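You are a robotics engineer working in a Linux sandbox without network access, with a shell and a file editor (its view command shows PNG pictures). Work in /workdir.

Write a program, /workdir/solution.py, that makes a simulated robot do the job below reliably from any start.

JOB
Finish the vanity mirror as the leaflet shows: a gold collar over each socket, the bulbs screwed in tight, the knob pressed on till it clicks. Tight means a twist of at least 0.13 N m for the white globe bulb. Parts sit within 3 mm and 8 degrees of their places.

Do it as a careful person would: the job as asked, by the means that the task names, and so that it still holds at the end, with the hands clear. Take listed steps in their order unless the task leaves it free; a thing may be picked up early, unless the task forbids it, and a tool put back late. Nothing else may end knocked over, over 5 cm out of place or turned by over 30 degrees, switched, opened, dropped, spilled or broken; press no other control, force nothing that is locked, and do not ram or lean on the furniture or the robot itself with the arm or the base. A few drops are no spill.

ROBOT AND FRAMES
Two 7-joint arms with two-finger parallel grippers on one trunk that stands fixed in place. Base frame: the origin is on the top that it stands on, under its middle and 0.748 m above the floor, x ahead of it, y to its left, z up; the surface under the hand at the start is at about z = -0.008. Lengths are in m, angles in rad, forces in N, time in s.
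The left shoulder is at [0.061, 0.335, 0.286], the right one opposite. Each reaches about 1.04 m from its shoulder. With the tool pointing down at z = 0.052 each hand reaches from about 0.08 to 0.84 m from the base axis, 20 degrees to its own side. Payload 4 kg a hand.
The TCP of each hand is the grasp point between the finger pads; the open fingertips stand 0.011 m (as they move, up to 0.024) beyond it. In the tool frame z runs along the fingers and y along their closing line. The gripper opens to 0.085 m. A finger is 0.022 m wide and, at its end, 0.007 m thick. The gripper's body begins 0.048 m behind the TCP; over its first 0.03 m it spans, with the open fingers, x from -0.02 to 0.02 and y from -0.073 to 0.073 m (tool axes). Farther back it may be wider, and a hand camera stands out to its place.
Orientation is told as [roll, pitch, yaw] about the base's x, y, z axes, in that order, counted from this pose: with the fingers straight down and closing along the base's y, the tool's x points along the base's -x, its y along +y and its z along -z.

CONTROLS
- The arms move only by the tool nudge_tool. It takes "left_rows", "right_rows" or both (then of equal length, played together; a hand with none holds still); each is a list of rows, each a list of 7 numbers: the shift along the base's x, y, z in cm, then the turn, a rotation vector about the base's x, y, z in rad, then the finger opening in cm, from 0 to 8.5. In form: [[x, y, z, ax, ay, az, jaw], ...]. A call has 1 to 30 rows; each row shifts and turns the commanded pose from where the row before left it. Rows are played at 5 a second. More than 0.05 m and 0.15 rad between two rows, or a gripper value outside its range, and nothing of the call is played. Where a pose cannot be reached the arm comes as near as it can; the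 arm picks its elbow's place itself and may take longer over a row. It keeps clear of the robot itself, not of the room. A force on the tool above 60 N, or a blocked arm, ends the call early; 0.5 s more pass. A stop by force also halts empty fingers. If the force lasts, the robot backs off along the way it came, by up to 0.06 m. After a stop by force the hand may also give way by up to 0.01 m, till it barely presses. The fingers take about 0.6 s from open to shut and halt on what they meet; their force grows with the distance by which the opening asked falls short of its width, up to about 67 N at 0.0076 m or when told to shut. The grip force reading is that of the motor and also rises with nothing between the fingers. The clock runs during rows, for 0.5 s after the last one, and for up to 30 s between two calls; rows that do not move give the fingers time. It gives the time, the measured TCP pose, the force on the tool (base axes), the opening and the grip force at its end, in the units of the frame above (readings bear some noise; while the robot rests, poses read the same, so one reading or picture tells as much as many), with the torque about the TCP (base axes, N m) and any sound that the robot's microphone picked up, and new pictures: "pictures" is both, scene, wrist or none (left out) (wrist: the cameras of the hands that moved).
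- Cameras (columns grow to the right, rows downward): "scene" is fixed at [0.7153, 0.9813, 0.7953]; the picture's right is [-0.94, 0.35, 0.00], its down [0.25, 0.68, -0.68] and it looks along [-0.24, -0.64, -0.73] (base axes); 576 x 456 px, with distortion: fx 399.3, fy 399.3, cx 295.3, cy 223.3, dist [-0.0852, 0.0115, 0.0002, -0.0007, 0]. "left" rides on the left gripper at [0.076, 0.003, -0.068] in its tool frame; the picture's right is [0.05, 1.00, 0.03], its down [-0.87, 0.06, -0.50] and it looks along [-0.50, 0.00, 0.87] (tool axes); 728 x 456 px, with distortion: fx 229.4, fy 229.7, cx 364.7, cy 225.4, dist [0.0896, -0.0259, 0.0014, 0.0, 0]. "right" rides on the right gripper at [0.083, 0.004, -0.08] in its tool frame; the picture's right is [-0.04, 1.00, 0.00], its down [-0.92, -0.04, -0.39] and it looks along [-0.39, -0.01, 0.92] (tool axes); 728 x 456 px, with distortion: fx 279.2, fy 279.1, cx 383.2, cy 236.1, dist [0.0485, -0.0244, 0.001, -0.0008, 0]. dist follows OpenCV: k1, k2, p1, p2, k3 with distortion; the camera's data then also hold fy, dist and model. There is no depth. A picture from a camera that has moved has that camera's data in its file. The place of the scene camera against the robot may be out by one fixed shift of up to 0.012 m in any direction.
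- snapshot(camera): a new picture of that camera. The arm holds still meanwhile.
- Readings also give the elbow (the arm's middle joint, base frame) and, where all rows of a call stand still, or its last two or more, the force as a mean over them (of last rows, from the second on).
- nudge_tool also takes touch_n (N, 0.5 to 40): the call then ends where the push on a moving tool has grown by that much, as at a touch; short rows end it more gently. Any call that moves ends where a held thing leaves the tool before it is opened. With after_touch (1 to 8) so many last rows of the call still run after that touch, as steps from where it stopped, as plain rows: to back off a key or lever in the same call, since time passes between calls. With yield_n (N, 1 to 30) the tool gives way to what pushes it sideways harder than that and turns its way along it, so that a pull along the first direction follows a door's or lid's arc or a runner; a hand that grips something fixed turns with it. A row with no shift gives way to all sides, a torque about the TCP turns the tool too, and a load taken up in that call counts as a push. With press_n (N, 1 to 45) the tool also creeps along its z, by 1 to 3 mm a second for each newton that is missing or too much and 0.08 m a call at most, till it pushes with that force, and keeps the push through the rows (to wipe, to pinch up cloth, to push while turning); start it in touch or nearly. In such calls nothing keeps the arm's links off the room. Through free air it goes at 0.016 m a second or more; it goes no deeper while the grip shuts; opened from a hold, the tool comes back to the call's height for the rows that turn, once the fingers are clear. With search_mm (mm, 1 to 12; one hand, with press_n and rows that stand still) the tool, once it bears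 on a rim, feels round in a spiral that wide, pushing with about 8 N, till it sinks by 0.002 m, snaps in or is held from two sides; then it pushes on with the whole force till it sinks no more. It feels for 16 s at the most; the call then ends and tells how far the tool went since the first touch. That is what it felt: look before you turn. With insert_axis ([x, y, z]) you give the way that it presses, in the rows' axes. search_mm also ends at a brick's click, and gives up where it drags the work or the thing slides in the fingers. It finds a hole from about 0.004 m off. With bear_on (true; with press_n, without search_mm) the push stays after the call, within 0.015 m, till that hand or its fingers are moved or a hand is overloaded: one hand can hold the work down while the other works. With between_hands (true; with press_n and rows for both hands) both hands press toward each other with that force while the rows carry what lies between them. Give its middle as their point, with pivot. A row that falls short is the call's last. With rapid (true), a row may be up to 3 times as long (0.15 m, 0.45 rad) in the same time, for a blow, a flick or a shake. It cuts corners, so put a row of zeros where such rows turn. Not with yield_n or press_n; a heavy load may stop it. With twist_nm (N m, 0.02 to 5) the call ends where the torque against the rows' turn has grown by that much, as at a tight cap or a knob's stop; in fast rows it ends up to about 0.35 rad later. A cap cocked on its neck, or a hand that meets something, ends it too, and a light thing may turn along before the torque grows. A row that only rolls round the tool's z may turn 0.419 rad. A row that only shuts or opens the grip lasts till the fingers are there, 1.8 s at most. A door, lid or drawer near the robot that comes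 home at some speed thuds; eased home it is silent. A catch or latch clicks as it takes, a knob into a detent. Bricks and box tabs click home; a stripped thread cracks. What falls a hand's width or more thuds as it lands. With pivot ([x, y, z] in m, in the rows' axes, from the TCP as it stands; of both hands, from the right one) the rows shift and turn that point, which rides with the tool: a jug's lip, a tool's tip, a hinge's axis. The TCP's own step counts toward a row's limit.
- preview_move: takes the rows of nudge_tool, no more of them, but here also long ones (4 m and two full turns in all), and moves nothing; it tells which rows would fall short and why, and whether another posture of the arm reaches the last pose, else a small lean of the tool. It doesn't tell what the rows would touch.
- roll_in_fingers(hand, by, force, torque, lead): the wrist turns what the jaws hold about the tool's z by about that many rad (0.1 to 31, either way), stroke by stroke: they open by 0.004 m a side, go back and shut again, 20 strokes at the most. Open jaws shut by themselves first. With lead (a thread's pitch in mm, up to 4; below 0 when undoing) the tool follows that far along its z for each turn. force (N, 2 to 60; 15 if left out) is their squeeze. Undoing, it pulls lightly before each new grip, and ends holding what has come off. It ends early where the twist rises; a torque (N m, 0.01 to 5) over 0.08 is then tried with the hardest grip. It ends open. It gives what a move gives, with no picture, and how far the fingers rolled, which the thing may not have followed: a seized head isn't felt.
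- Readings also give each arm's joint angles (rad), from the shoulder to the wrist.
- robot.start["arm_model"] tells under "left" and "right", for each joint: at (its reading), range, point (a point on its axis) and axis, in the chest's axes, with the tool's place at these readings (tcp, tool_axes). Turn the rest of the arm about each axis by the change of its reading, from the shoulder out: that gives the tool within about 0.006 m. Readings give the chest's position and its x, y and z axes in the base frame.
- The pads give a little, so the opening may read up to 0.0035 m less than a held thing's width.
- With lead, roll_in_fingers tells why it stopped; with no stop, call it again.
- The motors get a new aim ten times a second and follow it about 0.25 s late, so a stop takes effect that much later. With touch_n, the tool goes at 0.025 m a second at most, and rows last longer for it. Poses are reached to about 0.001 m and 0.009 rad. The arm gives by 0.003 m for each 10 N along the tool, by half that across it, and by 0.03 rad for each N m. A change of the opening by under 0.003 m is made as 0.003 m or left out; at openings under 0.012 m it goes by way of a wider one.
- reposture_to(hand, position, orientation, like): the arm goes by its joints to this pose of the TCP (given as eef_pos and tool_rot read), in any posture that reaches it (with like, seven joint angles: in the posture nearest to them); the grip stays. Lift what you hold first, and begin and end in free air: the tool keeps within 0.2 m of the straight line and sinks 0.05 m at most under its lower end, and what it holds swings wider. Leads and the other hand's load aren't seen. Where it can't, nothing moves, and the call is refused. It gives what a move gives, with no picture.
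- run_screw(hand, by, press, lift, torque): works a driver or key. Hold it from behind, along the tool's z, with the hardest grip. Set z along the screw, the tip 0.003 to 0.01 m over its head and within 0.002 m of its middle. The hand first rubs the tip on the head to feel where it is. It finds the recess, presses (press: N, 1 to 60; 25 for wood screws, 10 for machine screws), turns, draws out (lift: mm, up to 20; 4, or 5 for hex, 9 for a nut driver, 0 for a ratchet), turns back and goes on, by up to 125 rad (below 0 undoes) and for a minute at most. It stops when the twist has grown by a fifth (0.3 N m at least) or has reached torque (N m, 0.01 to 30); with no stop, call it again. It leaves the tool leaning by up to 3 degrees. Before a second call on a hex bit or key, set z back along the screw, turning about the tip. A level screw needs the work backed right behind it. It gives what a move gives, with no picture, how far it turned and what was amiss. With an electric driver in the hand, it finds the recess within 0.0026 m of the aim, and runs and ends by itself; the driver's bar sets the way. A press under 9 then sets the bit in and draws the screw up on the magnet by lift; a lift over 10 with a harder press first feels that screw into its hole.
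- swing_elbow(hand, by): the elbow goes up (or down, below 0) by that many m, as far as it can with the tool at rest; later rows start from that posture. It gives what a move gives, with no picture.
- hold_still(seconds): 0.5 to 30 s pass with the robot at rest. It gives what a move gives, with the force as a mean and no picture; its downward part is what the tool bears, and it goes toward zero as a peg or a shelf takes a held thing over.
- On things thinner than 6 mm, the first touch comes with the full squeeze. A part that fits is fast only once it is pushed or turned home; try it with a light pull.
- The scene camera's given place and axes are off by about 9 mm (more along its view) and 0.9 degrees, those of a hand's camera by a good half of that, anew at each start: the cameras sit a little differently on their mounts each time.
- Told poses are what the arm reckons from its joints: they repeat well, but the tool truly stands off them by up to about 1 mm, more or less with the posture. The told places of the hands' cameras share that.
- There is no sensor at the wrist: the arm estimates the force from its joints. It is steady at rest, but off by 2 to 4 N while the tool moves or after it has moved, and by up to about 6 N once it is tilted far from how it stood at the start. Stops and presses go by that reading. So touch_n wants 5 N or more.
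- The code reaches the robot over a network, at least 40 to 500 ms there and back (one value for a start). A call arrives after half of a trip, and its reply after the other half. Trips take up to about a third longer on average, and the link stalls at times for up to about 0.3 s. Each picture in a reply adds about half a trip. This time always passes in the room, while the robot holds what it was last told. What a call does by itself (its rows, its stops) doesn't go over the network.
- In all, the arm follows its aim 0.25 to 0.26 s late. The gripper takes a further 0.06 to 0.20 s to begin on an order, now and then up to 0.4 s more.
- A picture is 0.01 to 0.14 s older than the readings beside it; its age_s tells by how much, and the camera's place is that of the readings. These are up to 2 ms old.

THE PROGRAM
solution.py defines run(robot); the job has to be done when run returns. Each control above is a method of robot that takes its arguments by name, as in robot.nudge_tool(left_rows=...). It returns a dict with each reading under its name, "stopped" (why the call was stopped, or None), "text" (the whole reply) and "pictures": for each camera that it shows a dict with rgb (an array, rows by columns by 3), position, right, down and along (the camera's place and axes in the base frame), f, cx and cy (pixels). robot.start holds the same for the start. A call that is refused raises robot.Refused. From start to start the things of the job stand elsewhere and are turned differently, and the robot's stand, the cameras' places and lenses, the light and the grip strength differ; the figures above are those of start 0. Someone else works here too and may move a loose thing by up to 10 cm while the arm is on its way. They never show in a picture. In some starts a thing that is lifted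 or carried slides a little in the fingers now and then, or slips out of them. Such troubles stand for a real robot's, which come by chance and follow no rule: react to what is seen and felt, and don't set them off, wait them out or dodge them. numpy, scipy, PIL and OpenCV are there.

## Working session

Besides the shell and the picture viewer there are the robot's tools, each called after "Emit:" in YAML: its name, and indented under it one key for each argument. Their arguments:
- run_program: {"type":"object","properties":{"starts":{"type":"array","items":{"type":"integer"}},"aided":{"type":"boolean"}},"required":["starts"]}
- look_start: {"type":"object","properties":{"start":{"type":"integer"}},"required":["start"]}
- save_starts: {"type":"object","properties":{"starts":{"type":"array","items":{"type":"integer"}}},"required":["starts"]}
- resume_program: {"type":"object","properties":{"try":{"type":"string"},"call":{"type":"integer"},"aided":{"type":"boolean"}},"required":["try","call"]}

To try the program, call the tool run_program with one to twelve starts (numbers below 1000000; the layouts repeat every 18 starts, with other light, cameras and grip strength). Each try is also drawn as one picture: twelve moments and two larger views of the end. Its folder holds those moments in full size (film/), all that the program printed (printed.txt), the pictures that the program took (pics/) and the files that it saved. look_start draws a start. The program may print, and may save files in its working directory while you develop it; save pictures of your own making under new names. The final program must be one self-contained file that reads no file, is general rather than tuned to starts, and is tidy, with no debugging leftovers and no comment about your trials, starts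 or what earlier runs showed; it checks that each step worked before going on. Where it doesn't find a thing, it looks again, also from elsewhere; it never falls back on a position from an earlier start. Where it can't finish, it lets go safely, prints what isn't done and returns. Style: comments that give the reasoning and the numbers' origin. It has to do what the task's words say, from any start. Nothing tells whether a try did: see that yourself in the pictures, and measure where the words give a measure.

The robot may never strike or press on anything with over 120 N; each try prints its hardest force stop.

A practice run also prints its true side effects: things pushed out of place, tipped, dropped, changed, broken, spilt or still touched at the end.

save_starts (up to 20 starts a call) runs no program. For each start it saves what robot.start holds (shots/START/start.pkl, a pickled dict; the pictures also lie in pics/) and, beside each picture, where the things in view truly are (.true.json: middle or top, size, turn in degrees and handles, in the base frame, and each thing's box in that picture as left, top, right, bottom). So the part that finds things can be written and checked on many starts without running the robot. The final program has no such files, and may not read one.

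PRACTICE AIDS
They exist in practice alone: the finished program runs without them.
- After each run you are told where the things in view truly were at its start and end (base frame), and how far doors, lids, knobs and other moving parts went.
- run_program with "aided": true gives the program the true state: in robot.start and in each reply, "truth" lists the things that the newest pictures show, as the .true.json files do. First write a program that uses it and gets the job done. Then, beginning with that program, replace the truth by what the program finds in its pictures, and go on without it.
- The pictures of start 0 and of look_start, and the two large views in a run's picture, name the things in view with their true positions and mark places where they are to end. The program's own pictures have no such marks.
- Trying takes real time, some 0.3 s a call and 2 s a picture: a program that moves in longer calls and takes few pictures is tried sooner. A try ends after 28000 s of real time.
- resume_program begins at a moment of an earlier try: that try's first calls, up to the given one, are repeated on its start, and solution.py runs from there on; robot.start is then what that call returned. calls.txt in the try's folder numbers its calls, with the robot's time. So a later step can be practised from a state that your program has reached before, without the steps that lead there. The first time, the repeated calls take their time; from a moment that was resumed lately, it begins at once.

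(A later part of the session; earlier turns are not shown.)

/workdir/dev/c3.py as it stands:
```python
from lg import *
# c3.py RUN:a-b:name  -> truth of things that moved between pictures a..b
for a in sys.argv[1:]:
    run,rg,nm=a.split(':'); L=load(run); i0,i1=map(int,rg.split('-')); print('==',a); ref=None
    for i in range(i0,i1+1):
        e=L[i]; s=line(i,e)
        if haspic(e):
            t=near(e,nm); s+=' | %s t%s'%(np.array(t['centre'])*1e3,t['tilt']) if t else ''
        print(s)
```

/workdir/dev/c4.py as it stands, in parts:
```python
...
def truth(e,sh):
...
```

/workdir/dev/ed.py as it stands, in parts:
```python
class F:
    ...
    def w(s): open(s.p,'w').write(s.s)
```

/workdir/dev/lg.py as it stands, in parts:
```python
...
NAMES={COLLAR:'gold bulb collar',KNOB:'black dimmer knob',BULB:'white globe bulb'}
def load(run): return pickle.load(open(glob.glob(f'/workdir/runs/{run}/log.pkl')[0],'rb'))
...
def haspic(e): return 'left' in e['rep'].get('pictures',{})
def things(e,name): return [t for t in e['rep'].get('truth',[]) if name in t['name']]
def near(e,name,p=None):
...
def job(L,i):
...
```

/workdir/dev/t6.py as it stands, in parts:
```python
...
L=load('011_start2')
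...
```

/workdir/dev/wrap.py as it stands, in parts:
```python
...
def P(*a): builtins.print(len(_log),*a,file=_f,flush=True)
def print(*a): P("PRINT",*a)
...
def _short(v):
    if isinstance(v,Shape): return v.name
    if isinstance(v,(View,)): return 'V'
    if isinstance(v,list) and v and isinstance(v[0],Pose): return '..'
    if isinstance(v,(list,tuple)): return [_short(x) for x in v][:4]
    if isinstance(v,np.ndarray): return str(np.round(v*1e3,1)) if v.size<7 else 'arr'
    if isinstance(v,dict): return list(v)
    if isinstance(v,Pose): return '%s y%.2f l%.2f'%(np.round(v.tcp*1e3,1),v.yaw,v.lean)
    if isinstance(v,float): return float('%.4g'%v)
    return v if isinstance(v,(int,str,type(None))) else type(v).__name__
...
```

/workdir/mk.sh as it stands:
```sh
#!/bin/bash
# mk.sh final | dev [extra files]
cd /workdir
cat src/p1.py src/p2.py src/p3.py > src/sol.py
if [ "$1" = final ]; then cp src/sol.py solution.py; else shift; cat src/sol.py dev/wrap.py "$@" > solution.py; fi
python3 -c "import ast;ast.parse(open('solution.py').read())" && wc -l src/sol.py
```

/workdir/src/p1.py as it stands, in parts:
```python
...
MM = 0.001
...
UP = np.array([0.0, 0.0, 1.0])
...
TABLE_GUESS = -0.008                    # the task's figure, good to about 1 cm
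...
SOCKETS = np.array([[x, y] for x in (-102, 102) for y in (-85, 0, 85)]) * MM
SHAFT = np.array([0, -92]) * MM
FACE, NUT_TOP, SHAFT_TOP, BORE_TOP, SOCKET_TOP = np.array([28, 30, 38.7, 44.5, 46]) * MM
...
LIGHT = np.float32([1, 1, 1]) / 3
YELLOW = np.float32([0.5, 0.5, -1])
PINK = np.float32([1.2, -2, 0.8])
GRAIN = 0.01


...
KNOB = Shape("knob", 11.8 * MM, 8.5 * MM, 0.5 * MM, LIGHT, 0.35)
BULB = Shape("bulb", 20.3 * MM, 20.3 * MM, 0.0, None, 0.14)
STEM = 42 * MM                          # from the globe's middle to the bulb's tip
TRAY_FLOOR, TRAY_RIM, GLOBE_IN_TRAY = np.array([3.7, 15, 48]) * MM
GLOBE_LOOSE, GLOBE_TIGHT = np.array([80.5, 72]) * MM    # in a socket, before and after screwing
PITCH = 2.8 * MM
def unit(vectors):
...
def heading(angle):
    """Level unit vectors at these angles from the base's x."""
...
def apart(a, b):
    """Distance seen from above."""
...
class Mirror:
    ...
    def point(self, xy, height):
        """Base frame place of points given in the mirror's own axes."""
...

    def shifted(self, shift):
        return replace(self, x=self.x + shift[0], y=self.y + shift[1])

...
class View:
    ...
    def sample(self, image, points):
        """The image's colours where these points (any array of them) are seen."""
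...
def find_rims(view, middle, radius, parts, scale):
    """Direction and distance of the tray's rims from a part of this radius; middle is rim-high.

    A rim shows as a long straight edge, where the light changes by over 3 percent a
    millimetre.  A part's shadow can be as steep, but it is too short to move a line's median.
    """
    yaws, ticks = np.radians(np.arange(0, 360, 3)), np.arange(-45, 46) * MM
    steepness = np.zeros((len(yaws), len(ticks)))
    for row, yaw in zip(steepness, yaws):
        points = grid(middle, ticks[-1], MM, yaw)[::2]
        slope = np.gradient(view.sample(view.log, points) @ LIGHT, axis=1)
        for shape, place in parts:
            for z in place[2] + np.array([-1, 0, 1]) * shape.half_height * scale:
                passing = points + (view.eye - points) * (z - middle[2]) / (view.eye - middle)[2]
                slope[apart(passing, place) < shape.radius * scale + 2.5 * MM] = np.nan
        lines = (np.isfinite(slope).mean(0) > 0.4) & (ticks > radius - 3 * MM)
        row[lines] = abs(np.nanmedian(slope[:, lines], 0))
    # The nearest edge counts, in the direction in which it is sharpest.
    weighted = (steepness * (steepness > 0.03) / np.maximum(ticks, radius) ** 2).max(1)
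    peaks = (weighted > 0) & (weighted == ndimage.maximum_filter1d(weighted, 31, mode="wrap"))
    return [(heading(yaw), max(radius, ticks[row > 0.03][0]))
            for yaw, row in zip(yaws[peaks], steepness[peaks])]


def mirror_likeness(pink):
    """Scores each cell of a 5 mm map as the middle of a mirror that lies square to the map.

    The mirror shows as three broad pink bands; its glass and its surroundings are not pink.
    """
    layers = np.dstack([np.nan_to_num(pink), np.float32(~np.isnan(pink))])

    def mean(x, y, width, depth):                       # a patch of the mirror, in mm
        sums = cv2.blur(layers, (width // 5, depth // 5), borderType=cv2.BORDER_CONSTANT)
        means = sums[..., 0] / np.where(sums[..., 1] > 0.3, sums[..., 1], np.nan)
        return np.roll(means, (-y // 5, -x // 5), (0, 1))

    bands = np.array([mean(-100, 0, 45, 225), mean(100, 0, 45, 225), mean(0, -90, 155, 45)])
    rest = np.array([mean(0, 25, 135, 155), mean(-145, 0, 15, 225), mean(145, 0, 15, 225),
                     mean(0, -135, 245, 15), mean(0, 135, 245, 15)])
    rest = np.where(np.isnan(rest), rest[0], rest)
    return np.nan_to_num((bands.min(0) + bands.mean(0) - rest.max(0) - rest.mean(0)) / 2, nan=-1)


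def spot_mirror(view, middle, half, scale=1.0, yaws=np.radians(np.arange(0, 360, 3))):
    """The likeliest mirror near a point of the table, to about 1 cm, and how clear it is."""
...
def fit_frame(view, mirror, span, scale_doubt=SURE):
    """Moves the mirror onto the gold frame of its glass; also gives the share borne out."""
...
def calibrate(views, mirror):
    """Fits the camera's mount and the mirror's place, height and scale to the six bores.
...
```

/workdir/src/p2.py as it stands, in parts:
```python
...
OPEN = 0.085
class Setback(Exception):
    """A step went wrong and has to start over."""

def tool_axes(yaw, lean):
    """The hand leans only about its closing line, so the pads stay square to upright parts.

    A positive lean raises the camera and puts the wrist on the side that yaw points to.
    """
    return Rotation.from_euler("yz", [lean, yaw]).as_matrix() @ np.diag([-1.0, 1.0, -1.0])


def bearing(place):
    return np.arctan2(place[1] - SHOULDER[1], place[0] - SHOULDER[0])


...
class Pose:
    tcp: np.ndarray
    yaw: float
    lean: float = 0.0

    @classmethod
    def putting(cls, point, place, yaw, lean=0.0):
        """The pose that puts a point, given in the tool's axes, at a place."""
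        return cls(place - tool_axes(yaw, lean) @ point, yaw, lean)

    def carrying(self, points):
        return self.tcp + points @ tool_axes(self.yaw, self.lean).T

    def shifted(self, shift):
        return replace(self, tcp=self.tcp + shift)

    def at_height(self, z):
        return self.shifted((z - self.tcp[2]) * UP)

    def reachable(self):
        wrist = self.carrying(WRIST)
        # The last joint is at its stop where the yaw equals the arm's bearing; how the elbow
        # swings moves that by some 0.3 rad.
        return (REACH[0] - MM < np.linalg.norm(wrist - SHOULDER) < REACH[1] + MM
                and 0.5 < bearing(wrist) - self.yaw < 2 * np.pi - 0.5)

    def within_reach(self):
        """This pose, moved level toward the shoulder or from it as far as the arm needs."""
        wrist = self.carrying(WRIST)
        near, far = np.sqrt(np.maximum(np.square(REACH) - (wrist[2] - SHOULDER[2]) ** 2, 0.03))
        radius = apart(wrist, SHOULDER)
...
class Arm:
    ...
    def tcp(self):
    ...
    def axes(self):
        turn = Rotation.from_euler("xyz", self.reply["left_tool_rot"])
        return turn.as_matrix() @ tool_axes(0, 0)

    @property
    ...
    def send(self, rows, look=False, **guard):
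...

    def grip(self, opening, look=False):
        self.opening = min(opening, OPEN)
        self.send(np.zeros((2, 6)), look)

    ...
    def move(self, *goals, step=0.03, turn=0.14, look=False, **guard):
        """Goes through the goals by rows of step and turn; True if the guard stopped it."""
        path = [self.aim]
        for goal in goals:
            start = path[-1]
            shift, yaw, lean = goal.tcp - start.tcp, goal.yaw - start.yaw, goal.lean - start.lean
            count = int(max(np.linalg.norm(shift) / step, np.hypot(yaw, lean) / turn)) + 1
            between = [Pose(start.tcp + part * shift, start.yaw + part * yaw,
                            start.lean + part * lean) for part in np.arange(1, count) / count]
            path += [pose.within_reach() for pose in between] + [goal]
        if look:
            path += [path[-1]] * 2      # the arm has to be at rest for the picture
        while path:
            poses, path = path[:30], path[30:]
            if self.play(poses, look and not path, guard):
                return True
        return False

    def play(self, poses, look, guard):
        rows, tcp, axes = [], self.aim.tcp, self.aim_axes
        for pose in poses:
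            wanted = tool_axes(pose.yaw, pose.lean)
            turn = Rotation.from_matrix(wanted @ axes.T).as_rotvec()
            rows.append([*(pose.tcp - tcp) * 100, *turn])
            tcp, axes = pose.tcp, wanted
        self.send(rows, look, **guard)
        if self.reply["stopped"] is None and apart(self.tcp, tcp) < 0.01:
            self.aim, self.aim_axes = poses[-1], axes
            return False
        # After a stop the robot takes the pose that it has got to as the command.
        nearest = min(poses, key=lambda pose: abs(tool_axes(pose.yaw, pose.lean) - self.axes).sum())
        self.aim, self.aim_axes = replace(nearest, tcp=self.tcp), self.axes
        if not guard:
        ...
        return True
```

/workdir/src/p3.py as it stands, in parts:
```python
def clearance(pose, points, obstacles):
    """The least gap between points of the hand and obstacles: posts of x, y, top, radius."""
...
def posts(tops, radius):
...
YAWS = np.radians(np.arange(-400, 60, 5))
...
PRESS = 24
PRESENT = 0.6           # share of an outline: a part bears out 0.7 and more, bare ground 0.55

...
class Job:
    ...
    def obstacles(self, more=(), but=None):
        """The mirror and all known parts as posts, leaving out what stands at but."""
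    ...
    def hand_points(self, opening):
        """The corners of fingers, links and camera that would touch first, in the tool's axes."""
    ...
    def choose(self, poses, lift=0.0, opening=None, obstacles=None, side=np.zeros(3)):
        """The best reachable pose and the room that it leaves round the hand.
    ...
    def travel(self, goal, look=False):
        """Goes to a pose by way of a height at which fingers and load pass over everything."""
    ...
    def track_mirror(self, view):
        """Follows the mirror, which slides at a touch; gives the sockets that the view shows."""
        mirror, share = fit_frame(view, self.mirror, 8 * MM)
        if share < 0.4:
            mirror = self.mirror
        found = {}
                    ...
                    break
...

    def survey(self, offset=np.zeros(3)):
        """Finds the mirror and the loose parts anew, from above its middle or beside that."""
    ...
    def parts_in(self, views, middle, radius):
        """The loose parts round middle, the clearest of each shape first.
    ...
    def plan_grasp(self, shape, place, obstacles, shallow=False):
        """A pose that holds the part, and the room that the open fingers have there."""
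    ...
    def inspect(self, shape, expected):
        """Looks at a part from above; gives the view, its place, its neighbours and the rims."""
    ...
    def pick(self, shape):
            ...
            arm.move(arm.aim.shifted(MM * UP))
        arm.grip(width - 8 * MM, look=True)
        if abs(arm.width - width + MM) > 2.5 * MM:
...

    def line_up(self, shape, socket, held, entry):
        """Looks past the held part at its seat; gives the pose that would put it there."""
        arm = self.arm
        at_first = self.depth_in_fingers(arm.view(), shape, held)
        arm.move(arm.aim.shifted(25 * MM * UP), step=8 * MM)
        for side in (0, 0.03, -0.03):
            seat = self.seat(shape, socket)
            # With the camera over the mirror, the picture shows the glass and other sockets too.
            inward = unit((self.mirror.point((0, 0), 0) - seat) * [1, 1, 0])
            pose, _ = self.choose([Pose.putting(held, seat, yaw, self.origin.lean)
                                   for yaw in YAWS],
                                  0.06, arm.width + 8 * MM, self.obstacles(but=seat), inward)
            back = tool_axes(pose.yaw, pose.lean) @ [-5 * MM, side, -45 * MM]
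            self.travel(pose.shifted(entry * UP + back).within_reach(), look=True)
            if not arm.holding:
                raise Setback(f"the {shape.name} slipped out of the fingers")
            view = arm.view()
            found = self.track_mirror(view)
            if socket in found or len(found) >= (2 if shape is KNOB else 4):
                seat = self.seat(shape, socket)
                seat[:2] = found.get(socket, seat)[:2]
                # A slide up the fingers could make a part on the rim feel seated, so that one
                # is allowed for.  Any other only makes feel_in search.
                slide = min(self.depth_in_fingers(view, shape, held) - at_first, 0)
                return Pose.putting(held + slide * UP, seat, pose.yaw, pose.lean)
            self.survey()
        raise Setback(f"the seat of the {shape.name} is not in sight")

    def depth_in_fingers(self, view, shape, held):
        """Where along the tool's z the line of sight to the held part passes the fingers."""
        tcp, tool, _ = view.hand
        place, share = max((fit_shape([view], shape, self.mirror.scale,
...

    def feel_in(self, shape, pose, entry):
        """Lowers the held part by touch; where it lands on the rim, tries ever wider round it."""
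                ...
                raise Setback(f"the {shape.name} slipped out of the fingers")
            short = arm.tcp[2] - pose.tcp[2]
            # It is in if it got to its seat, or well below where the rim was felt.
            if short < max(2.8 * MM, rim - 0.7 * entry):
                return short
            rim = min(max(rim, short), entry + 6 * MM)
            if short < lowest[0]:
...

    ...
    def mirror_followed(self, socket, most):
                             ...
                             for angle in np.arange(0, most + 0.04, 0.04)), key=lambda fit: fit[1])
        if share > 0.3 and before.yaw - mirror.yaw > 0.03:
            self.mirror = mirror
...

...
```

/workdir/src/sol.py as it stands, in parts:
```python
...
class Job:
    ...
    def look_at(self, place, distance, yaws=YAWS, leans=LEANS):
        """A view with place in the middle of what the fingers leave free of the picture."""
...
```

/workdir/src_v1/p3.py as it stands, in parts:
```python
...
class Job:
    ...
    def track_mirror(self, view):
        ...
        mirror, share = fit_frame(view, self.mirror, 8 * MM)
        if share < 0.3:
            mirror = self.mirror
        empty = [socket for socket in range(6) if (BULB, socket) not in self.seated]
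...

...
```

```bash
cd /workdir/dev && cat > ed3.py <<'E'
from ed import F
f=F('p1.py')
f.r("GRAIN = 0.01\n","GRAIN = 0.01            # the pictures' grain changes the light by less than this a quarter pixel\n")
f.r("STEM = 42 * MM                          # from the globe's middle to the bulb's tip\n","""STEM = 42 * MM                          # from the globe's middle to the bulb's tip
THREAD = 6.5 * MM                       # its radius
""")
f.r('''    A rim shows as a long straight edge, where the light changes by over 3 percent a
    millimetre.  A part's shadow can be as steep, but it is too short to move a line's median.
''','''    A rim shows as a long straight edge, where the light changes by over 3 percent a
    millimetre.  The parts' shadows can be as steep, but outward they only get lighter.
''')
f.r("""        row[lines] = abs(np.nanmedian(slope[:, lines], 0))
""","""        row[lines] = np.nanmedian(slope[:, lines], 0)
    steepness = abs(steepness) * (ndimage.minimum_filter1d(steepness, 9) < -0.02)
""")
f.r('''def mirror_likeness(pink):''','''def find_slide(view, scale, globe, yaw):
    """How far a held bulb has shifted and tilted, by the round end of its thread; 0 if unclear.

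    It either slides across the fingers or rolls up one pad, which swings the thread sideways.
    """
    tilts, slides = np.mgrid[-0.24:0.245:0.01, -5 * MM:5.1 * MM:MM / 2][..., None]
    shifts = slides * heading(yaw) + abs(tilts) * BULB.radius * scale * UP
    down = np.sin(tilts) * heading(yaw + np.pi / 2) - np.cos(tilts) * UP
    ends = globe + shifts + scale * (STEM + MM - THREAD) * down
    sight = unit(ends - view.eye)
    across = unit(np.cross(sight, down))
    angles = np.radians(np.linspace(-70, 70, 15)).reshape(-1, 1, 1, 1)
    outward = np.cos(angles) * np.cross(across, sight) + np.sin(angles) * across
    step = (view.sample(view.log, ends + (scale * THREAD + MM) * outward)
            - view.sample(view.log, ends + (scale * THREAD - MM) * outward))
    # Grey metal in the hand's shadow: its ground is lighter or more colourful.
    contrast = np.linalg.norm(np.maximum(step @ np.c_[LIGHT, 2 * YELLOW, PINK], 0), axis=-1)
    score = np.nan_to_num(np.sort(contrast, 0)[1:8].mean(0))
    best = np.unravel_index(score.argmax(), score.shape)
    if score[best] <= 1.5 * score[abs(tilts - tilts[best])[..., 0] > 0.085].max():
        return np.zeros(3), 0.0
    return shifts[best], tilts[best][0]


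def mirror_likeness(pink):''')
f.w()
f=F('p2.py')
f.between("def tool_axes(","def bearing(",'''def tool_axes(yaw, lean, roll):
    """The hand leans about its closing line, so that the pads stay square to upright parts.

    A positive lean raises the camera and puts the wrist on the side that yaw points to.  Roll
    tips the closing line, to right a part that has tilted in the fingers.
    """
    return Rotation.from_euler("yxz", [lean, roll, yaw]).as_matrix() @ np.diag([-1.0, 1.0, -1.0])


''')
f.between("    lean: float = 0.0\n","    def shifted(",'''    lean: float = 0.0
    roll: float = 0.0

    @classmethod
    def putting(cls, point, place, yaw, lean=0.0, roll=0.0):
        """The pose that puts a point, given in the tool's axes, at a place."""
        return cls(place - tool_axes(yaw, lean, roll) @ point, yaw, lean, roll)

    @property
    def angles(self):
        return np.array([self.yaw, self.lean, self.roll])

    @cached_property
    def axes(self):
        return tool_axes(*self.angles)

    def carrying(self, points):
        return self.tcp + points @ self.axes.T

''')
f.r("tool_axes(0, 0)\n","tool_axes(0, 0, 0)\n")
f.between("            shift, yaw, lean = goal.tcp","            path += [pose.within",'''            shift, swing = goal.tcp - start.tcp, goal.angles - start.angles
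            count = int(max(np.linalg.norm(shift) / step, np.linalg.norm(swing) / turn)) + 1
            between = [Pose(start.tcp + part * shift, *(start.angles + part * swing))
                       for part in np.arange(1, count) / count]
''')
f.r("""            wanted = tool_axes(pose.yaw, pose.lean)
            turn = Rotation.from_matrix(wanted @ axes.T).as_rotvec()
""","""            turn = Rotation.from_matrix(pose.axes @ axes.T).as_rotvec()
""").r("tcp, axes = pose.tcp, wanted","tcp, axes = pose.tcp, pose.axes").r("abs(tool_axes(pose.yaw, pose.lean) - self.axes)","abs(pose.axes - self.axes)")
f.r("""    def grip(self, opening, look=False):
        self.opening = min(opening, OPEN)
        self.send(np.zeros((2, 6)), look)""","""    def grip(self, opening):
        self.opening = min(opening, OPEN)
        self.send(np.zeros((2, 6)))""")
f.w()
f=F('p3.py')
f.r("PRESENT = 0.6           # share of an outline: a part bears out 0.7 and more, bare ground 0.55","PRESENT = 0.52          # share of an outline: a part bears out 0.62 and more, bare ground 0.44")
f.r("arm.grip(width - 8 * MM, look=True)","arm.grip(width - 8 * MM)")
f.r("        if share < 0.4:\n            mirror = self.mirror","        if share < 0.3:\n            mirror = self.mirror")
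f.r("if share > 0.3 and before.yaw","if share > 0.22 and before.yaw")
f.between("    def line_up(self","    def feel_in(self",'''    def line_up(self, shape, socket, held, entry):
        """Looks past the held part at its seat; gives the pose that would put it there."""
        arm = self.arm
        arm.move(arm.aim.shifted(25 * MM * UP), step=8 * MM)
        for aside in (0, 0.015, -0.015):
            seat = self.seat(shape, socket)
            # With the camera over the mirror, the picture shows the glass and other sockets too.
            # A bulb is viewed along its row instead, where its thread stands out against pink.
            side = unit((self.mirror.point((0, 0), 0) - seat) * [1, 1, 0])
            if shape is BULB:
                side = heading(self.mirror.yaw + np.pi / 2) * (1 if SOCKETS[socket, 1] > 0 else -1)
            pose, _ = self.choose([Pose.putting(held, seat, yaw, self.origin.lean)
                                   for yaw in YAWS],
                                  0.06, arm.width + 8 * MM, self.obstacles(but=seat), side)
            back = pose.axes @ [-5 * MM, aside, -45 * MM]
            self.travel(pose.shifted(entry * UP + back).within_reach(), look=True)
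            if not arm.holding:
                raise Setback(f"the {shape.name} slipped out of the fingers")
            view = arm.view()
            found = self.track_mirror(view)
            if socket in found or len(found) >= (2 if shape is KNOB else 4):
                seat, shift, tilt = self.seat(shape, socket), np.zeros(3), 0.0
                seat[:2] = found.get(socket, seat)[:2]
                if shape is BULB:
                    shift, tilt = find_slide(view, self.mirror.scale, arm.tcp + arm.axes @ held,
                                             pose.yaw)
                return Pose.putting(held + shift @ arm.axes, seat, pose.yaw, pose.lean, -tilt)
            self.survey()
        raise Setback(f"the seat of the {shape.name} is not in sight")

''')
f.r("""            if not arm.holding:
                raise Setback(f"the {shape.name} slipped out of the fingers")
            short = arm.tcp[2] - pose.tcp[2]
            # It is in if it got to its seat, or well below where the rim was felt.
            if short < max(2.8 * MM, rim - 0.7 * entry):
""","""            short = arm.tcp[2] - pose.tcp[2]
            # It is in if it got to its seat, or well below where the rim was felt.  If it has
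            # left the fingers, it may be in as well; the check that follows will tell.
            if short < max(3.2 * MM, rim - 0.7 * entry) or not arm.holding:
""")
f.w()
E
python3 ed3.py; cd ..; ./mk.sh dev; cd dev; cat > c6.py <<'E'
from c4 import *
R=[]
for run,i,nm,a,b in S:
    if nm!='bulb': continue
    k=a['mirror'][4]; h,tilt=truth(b,BULB); h0=truth(a,BULB)[0]*[1,0,1]
    if tilt>20: continue
    v=view(b); tcp,tool,_=v.hand; s,t=find_slide(v,k,tcp+tool@h0,b['rep']['left_tool_rot'][2])
    R.append((tilt,np.degrees(t),(h0+s@tool-h)[0]*1e3,(s@tool)[0]*1e3,abs(s).sum()==0))
    if abs(tilt-abs(R[-1][1]))>1.8 or abs(R[-1][2])>2.2: print(run[1:3],run[-3:],i,np.round(R[-1],1).tolist())
R=np.array(R); u=R[R[:,0]==0]; np.set_printoptions(precision=2); print(len(u),u.mean(0),u.std(0))
E
python3 c6.py | tail -22
cat > d3.py <<'E'
# vision regression: calibration, first survey, inspect views, rims
from lg import *
R=[];bad=0;tot=0
for d in sorted(glob.glob(f'/workdir/runs/{sys.argv[1]}*')):
    run=d.split('/')[-1]; L=load(run); P=[i for i,e in enumerate(L) if haspic(e)]
    I=[i for i in P if 'measure_mirror' in L[i]['stack']][-9:]; V=[view(L[i]) for i in I]; m0=Mirror(*L[I[-1]+1]['mirror'])
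    g,sc,v=max(((*spot_mirror(v,np.r_[m0.x,m0.y,TABLE_GUESS],.35),v) for v in V[:3]),key=lambda s:s[1]); g,_=fit_frame(v,g,16*MM,.1)
    r=calibrate(V,g)
    if r is None: print(run,'NO CAL'); continue
    m=r[0]; j=job(L,I[-1]+1); j.turned=np.zeros(6); parts=j.parts_in(V[:3],m.point((0,0),0),.46)
    s=f"{run} d{np.abs(m.point(SOCKETS,0)-m0.point(SOCKETS,0)).max()*1e3:.1f} {[len(p) for p in parts.values()]} frame {max(fit_frame(v,m,12*MM)[1] for v in V[:3]):.2f}"
    for a,b in zip(P,P[1:]):
        if 'inspect' in L[a]['stack'] and L[b]['stack'][-2:]==['pick','travel']:
            j=job(L,a); j.turned=np.zeros(6); m=j.mirror; e=L[b]; tcp=np.array(e['rep']['left_eef_pos'])
            sh,t=min(((sh,near(L[a],nm,tcp)) for sh,nm in NAMES.items() if near(L[a],nm)),key=lambda x:apart(x[1]['centre'],tcp)); p=np.array(t['centre'])
            if t['tilt']: continue
            j.look_at=lambda *x:view(L[a]); j.arm.opening=2*sh.radius*m.scale+7*MM; tot+=1
            try: v,pl,nb,walls=j.inspect(sh,p)
            except Setback: s+=f' MISS {a}{sh.name}'; continue
            tr=[t for f in L[a:b+3] for t in things(f,'collar tray')]
            if sh is BULB or not tr: continue
            tr=tr[0]; g,room=j.plan_grasp(sh,pl,np.vstack([nb,walls])); y=np.radians(tr['yaw']); c=np.r_[tr['centre'][:2],tr['foot_top_z'][1]]
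            tw=posts([c+heading(y+q*np.pi/2)*(1+tr['size'][q%2]/2-2*MM) for q in range(4)],1.); true=clearance(g,j.hand_points(j.arm.opening),tw)
            if min(room,true)<1*MM: s+=f' [{a} room {room*1e3:.1f} true {true*1e3:.1f}]'
    print(s,flush=True)
E
(python3 d3.py 016 > /tmp/o1 2>&1 &  python3 d3.py 017 >/tmp/o2 2>&1; wait; cat /tmp/o1 /tmp/o2)
```

```text
1214 src/sol.py
16 110 377 [0.0, -0.6, -2.3, -2.0, 0.0]
16 110 426 [0.0, -0.6, -3.1, -2.5, 0.0]
17 110 232 [5.0, 0.0, 2.1, 0.0, 1.0]
17 110 450 [3.0, -4.0, -2.5, -2.2, 0.0]
17 120 279 [2.0, 0.0, 0.2, 0.0, 1.0]
17 121 500 [1.0, 0.0, 4.5, 4.5, 0.0]
17 121 524 [1.0, 0.0, 4.0, 5.0, 0.0]
17 121 548 [0.0, -0.6, 4.2, 4.5, 0.0]
117 [ 0.   -0.25 -0.33 -0.33  0.14] [0.   0.69 0.81 0.84 0.34]
016_start106 d0.0 [6, 1, 6] frame 1.00
016_start107 d0.0 [6, 1, 5] frame 1.00
016_start108 d0.0 [6, 1, 6] frame 1.00
016_start109 d0.0 [6, 1, 5] frame 1.00
016_start110 d0.0 [6, 1, 6] frame 1.00
016_start111 d0.0 [6, 1, 5] frame 1.00
016_start112 d0.0 [6, 1, 6] frame 1.00
016_start114 d0.0 [6, 1, 5] frame 1.00
017_start106 d0.0 [6, 1, 6] frame 1.00
017_start110 d0.0 [6, 1, 6] frame 1.00 [10 room -4.6 true 2.3]
017_start113 d0.0 [6, 1, 6] frame 1.00
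017_start115 d0.0 [6, 1, 7] frame 1.00 [60 room 0.6 true 9.0]
017_start116 d0.0 [6, 1, 6] frame 1.00 [83 room 0.9 true 6.3]
017_start117 d0.0 [6, 1, 5] frame 1.00
017_start118 d0.0 [6, 1, 6] frame 1.00 [45 room -3.0 true 4.7]
017_start119 d0.0 [6, 1, 6] frame 1.00
017_start120 d0.0 [6, 1, 4] frame 1.00
017_start121 d0.0 [6, 1, 5] frame 1.00
```

```bash
cd /workdir && ls runs/017_start121 runs/017_start121/film; ls runs/017_start121/pics | tail -4; tail -3 runs/017_start121/printed.txt; df -h . | tail -1; du -sh runs; grep -c find_slide solution.py
```

```text
runs/017_start121:
calls.txt
dbg.txt
film
film.png
log.pkl
pics
printed.txt
solution.py

runs/017_start121/film:
00_0s.png
01_68s.png
02_126s.png
03_180s.png
04_286s.png
05_446s.png
06_679s.png
07_887s.png
08_1098s.png
09_1284s.png
10_1588s.png
11_1914s.png
686_left.json
686_left.png
695_left.json
695_left.png
/dev/vda        252G  5.7G   76G   7% /
3.9G	runs
2
```

```bash
cd /workdir/dev && cat >> wrap.py <<'E'

# dev only: true tilt just before a part is let go, and a verdict at the end
_lg=Job.let_go
def _let_go(self):
    if _stack[-1:]==['put_on'] and self.robot.truth and self.arm.width/self.mirror.scale>.0368:
        self.robot.snapshot(camera='left'); T=[t for t in self.robot.truth if 'globe' in t['name']]
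        if T: t=min(T,key=lambda t:apart(t['centre'],self.arm.tcp)); P('TILT',t['tilt'])
    return _lg(self)
Job.let_go=_let_go
_rp=Job.report
def _report(self):
    _rp(self)
    if not self.robot.truth or not self.mirror: return
    self.look_at(self.mirror.point((0,0),FACE),.4); T=self.robot.truth; m=[t for t in T if 'pink vanity' in t['name']][0]
    k=m['size'][0]/.26; M=Mirror(*m['centre'][:2],m['foot_top_z'][0],np.radians(m['yaw']),k); bad=[]
    for nm,S in (('bulb collar',M.point(SOCKETS,.036)),('globe',M.point(SOCKETS,.061)),('knob',[M.point(SHAFT,.0385)])):
        C=np.array([t['centre'] for t in T if nm in t['name']]).reshape(-1,3)
        for n,s in enumerate(S):
            if not ((apart(C,s)<.004)&(abs(C[:,2]-s[2])<.002)).any(): bad.append((nm,n))
    P('VERDICT',bad or 'ok')
Job.report=_report
E
cat > sm.py <<'E'
# compact summary of runs
import re,sys,glob
for pat in sys.argv[1:]:
  for d in sorted(glob.glob(f'/workdir/runs/{pat}*')):
    run=d.split('/')[-1]; txt=open(d+'/dbg.txt').read()
    print('==',run,*re.findall('VERDICT (.*)',txt),'| threads',*re.findall(r'screw_in \d .* -> ([\d.]+)',txt),'| snapF',*re.findall(r'snap \[\] \[.*, ([\d.-]+)\]',txt),'| cpu',*re.findall(r'cpu (\d+)',txt))
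    for l in txt.splitlines():
        if 'SETBACK' in l or 'Error' in l or re.search('mirror_followed.*True|thud|crack|reach|Not done|Gave up|left the tool',l): print('  ',re.sub(r"stopped in row (\d+) \(left hand\):|'finish', 'attempt', ('fit', )?",'',l)[:150])
    out=[];i0=0;roll=0
    for l in txt.splitlines():
        m=re.match(r'(\d+) +line_up .* r([\d.-]+)',l)
        if m: i0=int(m[1]); roll=float(m[2])
        m=re.match(r'(\d+) +feel_in (\w).* -> ([\d.e-]+)',l)
        if m:
            n=(int(m[1])-i0)//2; s=float(m[3])*1e3
            if n>1 or abs(s)>2 or abs(roll)>.03: out.append(f'{i0}{m[2]}{s:.1f}'+(f'x{n}' if n>1 else '')+(f'r{roll*57.3:.0f}' if abs(roll)>.03 else ''))
        m=re.match(r'(\d+) TILT (\d+)',l)
        if m and int(m[2])>1: out.append(f'{m[1]}TILT{m[2]}')
    print('  ',*out)
E
sed -i "s/return '%s y%.2f l%.2f'%(np.round(v.tcp\*1e3,1),v.yaw,v.lean)/return '%s y%.2f l%.2f r%.2f'%(np.round(v.tcp*1e3,1),v.yaw,v.lean,v.roll)/" wrap.py; cd ..; ./mk.sh dev; cd dev; timeout 500 python3 smoke.py 016_start108 2>&1 | tail -3
```

```text
1214 src/sol.py
diverged at 13 of 452
```

Emit:
run_program:
  starts: [113,117,121,100,122,123]
  aided: true

```text
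start 113: the program ran to its end; ended at 1071 s after 477 calls; force stops 0; side effects: none; picture: runs/018_start113/film.png
truly, at the start (base frame, m): pink vanity mirror middle [0.596, 0.449, 0.014], turned -136.0 degrees; gold bulb collar middle [0.696, 0.702, 0.003], turned -84.0 degrees; gold bulb collar middle [0.753, 0.663, 0.003], turned 134.0 degrees; gold bulb collar middle [0.804, 0.572, 0.003], turned 93.0 degrees; gold bulb collar middle [0.655, 0.668, 0.003], turned 42.0 degrees; gold bulb collar middle [0.728, 0.605, 0.003], turned 15.0 degrees; gold bulb collar middle [0.746, 0.547, 0.003], turned -142.0 degrees; white globe bulb middle [0.393, 0.377, 0.027], turned 37.0 degrees; white globe bulb middle [0.434, 0.31, 0.027], turned -168.0 degrees; white globe bulb middle [0.476, 0.243, 0.027], turned 117.0 degrees; white globe bulb middle [0.338, 0.342, 0.027], turned 150.0 degrees; white globe bulb middle [0.379, 0.276, 0.027], turned -23.0 degrees; white globe bulb middle [0.421, 0.209, 0.027], turned 32.0 degrees; black dimmer knob middle [0.636, 0.721, 0.003], turned -176.0 degrees; purple pyjama t-shirt middle [0.3, 0.081, 0.021], its own corners (two of the hem, then the upper outer ends) [[0.323, -0.028, -0.003], [0.194, 0.064, -0.003], [0.244, 0.056, 0.01], [0.376, 0.05, -0.004]], the middle of its top edge [0.259, 0.148, -0.003], 21% lying open; white laundry basket middle [0.287, 0.068, 0.022], turned -45.0 degrees
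truly, at the end (base frame, m): pink vanity mirror middle [0.602, 0.452, 0.014], turned -139.0 degrees; gold bulb collar middle [0.623, 0.581, 0.027], turned 113.0 degrees; gold bulb collar middle [0.471, 0.449, 0.027], turned 101.0 degrees; gold bulb collar middle [0.581, 0.323, 0.027], turned -166.0 degrees; gold bulb collar middle [0.526, 0.387, 0.027], turned 44.0 degrees; gold bulb collar middle [0.678, 0.517, 0.027], turned -69.0 degrees; gold bulb collar middle [0.732, 0.454, 0.027], turned -26.0 degrees; white globe bulb middle [0.732, 0.454, 0.051], turned 69.0 degrees; white globe bulb middle [0.623, 0.58, 0.051], turned 12.0 degrees; white globe bulb middle [0.678, 0.517, 0.051], turned 3.0 degrees; white globe bulb middle [0.581, 0.323, 0.051], turned 83.0 degrees; white globe bulb middle [0.526, 0.386, 0.051], turned 119.0 degrees; white globe bulb middle [0.471, 0.449, 0.051], turned 69.0 degrees; black dimmer knob middle [0.543, 0.52, 0.029], turned 59.0 degrees; vanity mirror leaflet middle [0.845, 0.276, 0.127], turned -134.0 degrees; purple pyjama t-shirt middle [0.3, 0.081, 0.021], its own corners (two of the hem, then the upper outer ends) [[0.323, -0.028, -0.003], [0.194, 0.064, -0.003], [0.244, 0.056, 0.01], [0.376, 0.05, -0.004]], the middle of its top edge [0.259, 0.148, -0.003], 21% lying open

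start 117: the program ran to its end; ended at 1233 s after 500 calls; force stops 0; side effects: none; picture: runs/018_start117/film.png
truly, at the start (base frame, m): pink vanity mirror middle [0.571, 0.443, 0.023], turned 143.0 degrees; gold bulb collar middle [0.642, 0.717, 0.011], turned -112.0 degrees; gold bulb collar middle [0.696, 0.693, 0.011], turned 166.0 degrees; gold bulb collar middle [0.768, 0.633, 0.011], turned -135.0 degrees; gold bulb collar middle [0.632, 0.664, 0.011], turned 19.0 degrees; gold bulb collar middle [0.674, 0.622, 0.011], turned -147.0 degrees; gold bulb collar middle [0.726, 0.601, 0.011], turned -167.0 degrees; white globe bulb middle [0.345, 0.387, 0.038], turned 131.0 degrees; white globe bulb middle [0.41, 0.333, 0.038], turned 98.0 degrees; white globe bulb middle [0.475, 0.278, 0.038], turned -144.0 degrees; white globe bulb middle [0.3, 0.334, 0.038], turned -28.0 degrees; white globe bulb middle [0.365, 0.279, 0.038], turned 0.0 degrees; white globe bulb middle [0.43, 0.224, 0.038], turned 89.0 degrees; black dimmer knob middle [0.57, 0.714, 0.012], turned -149.0 degrees; purple pyjama t-shirt middle [0.297, 0.067, 0.029], its own corners (two of the hem, then the upper outer ends) [[0.331, -0.039, 0.005], [0.194, 0.04, 0.005], [0.244, 0.036, 0.018], [0.376, 0.044, 0.004]], the middle of its top edge [0.25, 0.13, 0.004], 22% lying open; white laundry basket middle [0.286, 0.053, 0.03], turned -39.0 degrees
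truly, at the end (base frame, m): pink vanity mirror middle [0.578, 0.444, 0.023], turned 143.0 degrees; gold bulb collar middle [0.719, 0.451, 0.037], turned -162.0 degrees; gold bulb collar middle [0.665, 0.379, 0.037], turned -71.0 degrees; gold bulb collar middle [0.437, 0.437, 0.037], turned -137.0 degrees; gold bulb collar middle [0.546, 0.582, 0.037], turned -129.0 degrees; gold bulb collar middle [0.61, 0.307, 0.037], turned -113.0 degrees; gold bulb collar middle [0.491, 0.509, 0.037], turned -107.0 degrees; white globe bulb middle [0.61, 0.307, 0.064], turned -41.0 degrees; white globe bulb middle [0.664, 0.379, 0.064], turned 90.0 degrees; white globe bulb middle [0.719, 0.451, 0.064], turned 83.0 degrees; white globe bulb middle [0.546, 0.582, 0.064], turned -13.0 degrees; white globe bulb middle [0.491, 0.51, 0.064], turned -153.0 degrees; white globe bulb middle [0.437, 0.437, 0.064], turned 56.0 degrees; black dimmer knob middle [0.637, 0.522, 0.04], turned 81.0 degrees; purple pyjama t-shirt middle [0.297, 0.067, 0.029], its own corners (two of the hem, then the upper outer ends) [[0.331, -0.039, 0.005], [0.194, 0.04, 0.005], [0.244, 0.036, 0.018], [0.376, 0.044, 0.004]], the middle of its top edge [0.25, 0.13, 0.004], 22% lying open; white laundry basket middle [0.286, 0.053, 0.03], turned -39.0 degrees

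start 121: the program ran to its end; ended at 1423 s after 517 calls; force stops 0; side effects: none; picture: runs/018_start121/film.png
truly, at the start (base frame, m): pink vanity mirror middle [0.527, 0.448, 0.019], turned -125.0 degrees; gold bulb collar middle [0.641, 0.679, 0.009], turned 108.0 degrees; gold bulb collar middle [0.694, 0.631, 0.009], turned 172.0 degrees; gold bulb collar middle [0.741, 0.627, 0.009], turned 14.0 degrees; gold bulb collar middle [0.562, 0.658, 0.009], turned -126.0 degrees; gold bulb collar middle [0.643, 0.608, 0.009], turned 89.0 degrees; gold bulb collar middle [0.675, 0.565, 0.009], turned -88.0 degrees; white globe bulb middle [0.287, 0.391, 0.032], turned -166.0 degrees; white globe bulb middle [0.347, 0.341, 0.032], turned -92.0 degrees; white globe bulb middle [0.407, 0.291, 0.032], turned -11.0 degrees; white globe bulb middle [0.246, 0.341, 0.032], turned 136.0 degrees; white globe bulb middle [0.306, 0.291, 0.032], turned 51.0 degrees; white globe bulb middle [0.366, 0.242, 0.032], turned 96.0 degrees; black dimmer knob middle [0.564, 0.7, 0.009], turned -93.0 degrees; purple pyjama t-shirt middle [0.274, 0.068, 0.026], its own corners (two of the hem, then the upper outer ends) [[0.305, -0.039, 0.002], [0.169, 0.042, 0.002], [0.22, 0.038, 0.015], [0.352, 0.044, 0.001]], the middle of its top edge [0.227, 0.131, 0.002], 22% lying open; white laundry basket middle [0.262, 0.054, 0.024], turned -40.0 degrees
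truly, at the end (base frame, m): pink vanity mirror middle [0.532, 0.449, 0.019], turned -125.0 degrees; gold bulb collar middle [0.59, 0.53, 0.032], turned 68.0 degrees; gold bulb collar middle [0.475, 0.368, 0.032], turned -148.0 degrees; gold bulb collar middle [0.542, 0.321, 0.032], turned 55.0 degrees; gold bulb collar middle [0.407, 0.416, 0.032], turned 0.0 degrees; gold bulb collar middle [0.657, 0.482, 0.032], turned 74.0 degrees; gold bulb collar middle [0.522, 0.578, 0.032], turned 138.0 degrees; white globe bulb middle [0.407, 0.416, 0.056], turned 82.0 degrees; white globe bulb middle [0.59, 0.53, 0.056], turned -115.0 degrees; white globe bulb middle [0.522, 0.578, 0.056], turned -34.0 degrees; white globe bulb middle [0.475, 0.368, 0.056], turned 74.0 degrees; white globe bulb middle [0.657, 0.482, 0.056], turned -107.0 degrees; white globe bulb middle [0.542, 0.32, 0.056], turned -32.0 degrees; black dimmer knob middle [0.459, 0.501, 0.034], turned 148.0 degrees; purple pyjama t-shirt middle [0.274, 0.068, 0.026], its own corners (two of the hem, then the upper outer ends) [[0.305, -0.039, 0.002], [0.169, 0.042, 0.002], [0.22, 0.038, 0.015], [0.352, 0.044, 0.001]], the middle of its top edge [0.227, 0.131, 0.002], 22% lying open; white laundry basket middle [0.262, 0.054, 0.024], turned -40.0 degrees

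start 100: the program ran to its end; ended at 1345 s after 537 calls; force stops 1, the hardest at 60 N; side effects: none; picture: runs/018_start100/film.png
truly, at the start (base frame, m): pink vanity mirror middle [0.49, 0.477, 0.014], turned -123.0 degrees; gold bulb collar middle [0.67, 0.668, 0.003], turned -141.0 degrees; gold bulb collar middle [0.731, 0.649, 0.003], turned -86.0 degrees; gold bulb collar middle [0.771, 0.61, 0.003], turned -83.0 degrees; gold bulb collar middle [0.629, 0.636, 0.003], turned 56.0 degrees; gold bulb collar middle [0.693, 0.603, 0.003], turned -50.0 degrees; gold bulb collar middle [0.749, 0.535, 0.003], turned 25.0 degrees; white globe bulb middle [0.372, 0.314, 0.028], turned 129.0 degrees; white globe bulb middle [0.428, 0.254, 0.028], turned 38.0 degrees; white globe bulb middle [0.484, 0.194, 0.028], turned 0.0 degrees; white globe bulb middle [0.323, 0.267, 0.028], turned 121.0 degrees; white globe bulb middle [0.379, 0.208, 0.028], turned -39.0 degrees; white globe bulb middle [0.435, 0.148, 0.028], turned -12.0 degrees; black dimmer knob middle [0.617, 0.707, 0.003], turned -133.0 degrees; blue collar tray middle [0.678, 0.643, -0.003], turned -130.0 degrees; purple pyjama t-shirt middle [0.256, 0.069, 0.021], its own corners (two of the hem, then the upper outer ends) [[0.286, -0.038, -0.004], [0.151, 0.045, -0.004], [0.202, 0.04, 0.009], [0.334, 0.044, -0.004]], the middle of its top edge [0.21, 0.133, -0.004], 21% lying open
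truly, at the end (base frame, m): pink vanity mirror middle [0.492, 0.478, 0.014], turned -124.0 degrees; gold bulb collar middle [0.478, 0.613, 0.028], turned 55.0 degrees; gold bulb collar middle [0.623, 0.517, 0.028], turned 13.0 degrees; gold bulb collar middle [0.434, 0.391, 0.028], turned -54.0 degrees; gold bulb collar middle [0.55, 0.565, 0.028], turned 56.0 degrees; gold bulb collar middle [0.362, 0.44, 0.028], turned -171.0 degrees; gold bulb collar middle [0.507, 0.343, 0.028], turned -115.0 degrees; white globe bulb middle [0.477, 0.613, 0.053], turned 163.0 degrees; white globe bulb middle [0.362, 0.439, 0.053], turned -73.0 degrees; white globe bulb middle [0.622, 0.517, 0.053], turned -116.0 degrees; white globe bulb middle [0.434, 0.391, 0.053], turned 114.0 degrees; white globe bulb middle [0.55, 0.565, 0.053], turned 25.0 degrees; white globe bulb middle [0.507, 0.343, 0.053], turned 127.0 degrees; black dimmer knob middle [0.414, 0.53, 0.03], turned 107.0 degrees; purple pyjama t-shirt middle [0.256, 0.069, 0.021], its own corners (two of the hem, then the upper outer ends) [[0.286, -0.038, -0.004], [0.151, 0.045, -0.004], [0.202, 0.04, 0.009], [0.334, 0.044, -0.004]], the middle of its top edge [0.21, 0.133, -0.004], 21% lying open; white laundry basket middle [0.244, 0.055, 0.02], turned -41.0 degrees

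start 122: the program ran to its end; ended at 1051 s after 462 calls; force stops 0; side effects: none; picture: runs/018_start122/film.png
truly, at the start (base frame, m): pink vanity mirror middle [0.558, 0.442, 0.014], turned -131.0 degrees; gold bulb collar middle [0.614, 0.712, 0.004], turned -83.0 degrees; gold bulb collar middle [0.675, 0.652, 0.004], turned -13.0 degrees; gold bulb collar middle [0.732, 0.61, 0.004], turned -10.0 degrees; gold bulb collar middle [0.592, 0.63, 0.004], turned 150.0 degrees; gold bulb collar middle [0.656, 0.58, 0.004], turned -118.0 degrees; gold bulb collar middle [0.716, 0.558, 0.004], turned 131.0 degrees; white globe bulb middle [0.359, 0.324, 0.027], turned -178.0 degrees; white globe bulb middle [0.423, 0.282, 0.027], turned 84.0 degrees; white globe bulb middle [0.486, 0.239, 0.027], turned 37.0 degrees; white globe bulb middle [0.324, 0.272, 0.027], turned -46.0 degrees; white globe bulb middle [0.387, 0.229, 0.027], turned -112.0 degrees; white globe bulb middle [0.451, 0.186, 0.027], turned -90.0 degrees; black dimmer knob middle [0.544, 0.721, 0.004], turned 58.0 degrees; blue collar tray middle [0.643, 0.647, -0.001], turned -130.0 degrees; purple pyjama t-shirt middle [0.256, 0.069, 0.022], its own corners (two of the hem, then the upper outer ends) [[0.284, -0.038, -0.002], [0.151, 0.047, -0.002], [0.202, 0.041, 0.011], [0.333, 0.042, -0.003]], the middle of its top edge [0.212, 0.134, -0.002], 21% lying open
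truly, at the end (base frame, m): pink vanity mirror middle [0.569, 0.446, 0.014], turned -131.0 degrees; gold bulb collar middle [0.573, 0.573, 0.027], turned 122.0 degrees; gold bulb collar middle [0.634, 0.519, 0.027], turned -46.0 degrees; gold bulb collar middle [0.444, 0.427, 0.027], turned -20.0 degrees; gold bulb collar middle [0.505, 0.373, 0.027], turned 149.0 degrees; gold bulb collar middle [0.694, 0.465, 0.027], turned -128.0 degrees; gold bulb collar middle [0.565, 0.319, 0.027], turned -104.0 degrees; white globe bulb middle [0.633, 0.519, 0.051], turned 57.0 degrees; white globe bulb middle [0.694, 0.465, 0.051], turned 129.0 degrees; white globe bulb middle [0.573, 0.573, 0.051], turned -96.0 degrees; white globe bulb middle [0.443, 0.427, 0.051], turned -5.0 degrees; white globe bulb middle [0.565, 0.319, 0.051], turned -32.0 degrees; white globe bulb middle [0.504, 0.373, 0.051], turned 51.0 degrees; black dimmer knob middle [0.503, 0.504, 0.029], turned -117.0 degrees; vanity mirror leaflet middle [0.752, 0.264, 0.13], turned -136.0 degrees; purple pyjama t-shirt middle [0.256, 0.069, 0.022], its own corners (two of the hem, then the upper outer ends) [[0.284, -0.038, -0.002], [0.151, 0.047, -0.002], [0.202, 0.041, 0.011], [0.333, 0.042, -0.003]], the middle of its top edge [0.212, 0.134, -0.002], 21% lying open

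start 123: the program ran to its end; ended at 1235 s after 549 calls; force stops 0; side effects: none; picture: runs/018_start123/film.png
truly, at the start (base frame, m): pink vanity mirror middle [0.53, 0.463, 0.018], turned -131.0 degrees; gold bulb collar middle [0.587, 0.738, 0.007], turned 148.0 degrees; gold bulb collar middle [0.641, 0.708, 0.007], turned 110.0 degrees; gold bulb collar middle [0.683, 0.663, 0.007], turned -63.0 degrees; gold bulb collar middle [0.549, 0.687, 0.007], turned 77.0 degrees; gold bulb collar middle [0.607, 0.647, 0.007], turned 179.0 degrees; gold bulb collar middle [0.634, 0.601, 0.007], turned 152.0 degrees; white globe bulb middle [0.3, 0.403, 0.032], turned -5.0 degrees; white globe bulb middle [0.354, 0.343, 0.032], turned -177.0 degrees; white globe bulb middle [0.409, 0.283, 0.032], turned -57.0 degrees; white globe bulb middle [0.251, 0.359, 0.032], turned 48.0 degrees; white globe bulb middle [0.305, 0.299, 0.032], turned 146.0 degrees; white globe bulb middle [0.359, 0.238, 0.032], turned 170.0 degrees; black dimmer knob middle [0.518, 0.749, 0.008], turned -66.0 degrees; blue collar tray middle [0.598, 0.698, 0.002], turned -135.0 degrees; purple pyjama t-shirt middle [0.264, 0.088, 0.025], its own corners (two of the hem, then the upper outer ends) [[0.296, -0.019, 0.001], [0.16, 0.062, 0.001], [0.211, 0.057, 0.014], [0.342, 0.063, 0.0]], the middle of its top edge [0.218, 0.151, 0.001], 22% lying open
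truly, at the end (base frame, m): pink vanity mirror middle [0.533, 0.463, 0.018], turned -131.0 degrees; gold bulb collar middle [0.536, 0.598, 0.032], turned -72.0 degrees; gold bulb collar middle [0.6, 0.541, 0.032], turned -60.0 degrees; gold bulb collar middle [0.401, 0.442, 0.032], turned -108.0 degrees; gold bulb collar middle [0.466, 0.386, 0.032], turned 77.0 degrees; gold bulb collar middle [0.531, 0.329, 0.032], turned -142.0 degrees; gold bulb collar middle [0.665, 0.485, 0.032], turned -83.0 degrees; white globe bulb middle [0.466, 0.385, 0.057], turned -48.0 degrees; white globe bulb middle [0.666, 0.485, 0.057], turned 21.0 degrees; white globe bulb middle [0.536, 0.598, 0.057], turned -57.0 degrees; white globe bulb middle [0.531, 0.329, 0.057], turned 162.0 degrees; white globe bulb middle [0.601, 0.541, 0.057], turned 132.0 degrees; white globe bulb middle [0.401, 0.441, 0.057], turned 23.0 degrees; black dimmer knob middle [0.463, 0.524, 0.034], turned 174.0 degrees; vanity mirror leaflet middle [0.74, 0.265, 0.125], turned -125.0 degrees; purple pyjama t-shirt middle [0.264, 0.088, 0.025], its own corners (two of the hem, then the upper outer ends) [[0.296, -0.019, 0.001], [0.16, 0.062, 0.001], [0.211, 0.057, 0.014], [0.342, 0.063, 0.0]], the middle of its top edge [0.218, 0.151, 0.001], 22% lying open
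```

```bash
cd /workdir/dev && cp -r ../src ../src_v2; python3 sm.py 018; grep -B4 -A3 "60 N\|above\|exceed" ../runs/018_start100/dbg.txt | cut -c1-260 | head -20
```

```text
== 018_start100 ok | threads 21.12 21.1 21.07 21.08 21.08 21.09 | snapF 26.0 | cpu 29
   32 SETBACK ['pick', 'confirm'] the collar is not where it was seen
   70 SETBACK ['pick'] the collar had to be drawn out of a corner first
   81c-0.7x4 97k1.6x7 295b2.1
== 018_start113 ok | threads 18.36 18.36 18.39 18.37 18.38 18.38 | snapF 9.4 | cpu 23
   16c-0.4x4 82k0.4x6 191b1.0r7
== 018_start117 ok | threads 17.85 17.87 17.91 17.88 17.88 17.87 | snapF 23.6 | cpu 27
   12 SETBACK ['pick', 'confirm'] the collar is not where it was seen
   21c0.3x4 87k1.5x7 270b1.2r9 328b-0.9r3 397b0.1r-5
== 018_start121 ok | threads 21.92 21.9 21.9 21.89 21.88 22.1 | snapF 15.0 | cpu 24
   95b2.1 343b2.2
== 018_start122 ok | threads 18.42 18.45 18.45 18.44 18.44 18.43 | snapF 35.7 | cpu 23
  
== 018_start123 ok | threads 21.95 21.7 21.68 21.69 21.69 21.69 | snapF 36.2 | cpu 20
   27c-0.6x5 65c-0.4x6 95k0.9x5 127b2.7 435b1.8r4
47      confirm collar [692.8 603.2   3.4] V -> [692.3 603.3   3.4] t=154
49     pick collar -> [ 0.3 -0.  15.7] t=159
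50       choose .. 0.06 0.0444 arr [958.7 284.4  -0. ] -> ['[358.9 438.3  44. ] y-2.79 l0.00 r0.00', 0.002299] t=160
51      line_up collar 3 [ 0.3 -0.  15.7] 0.01841 -> [359.3 437.9  44. ] y-2.79 l0.00 r-0.00 t=165
53    ! ['feel_in'] stopped in row 22 (left hand): the force on the tool passed its limit at 60 N (the readings are from after the stop); the commanded pose is now the measured one None [] [1.1, -0.1, 5.8] -0.06
53      feel_in collar [359.3 437.9  44. ] y-2.79 l0.00 r-0.00 0.01841 -> -0.001351 t=172
54      let_go -> None t=174
54     put_on collar 3 [ 0.3 -0.  15.7] -> None t=174
```

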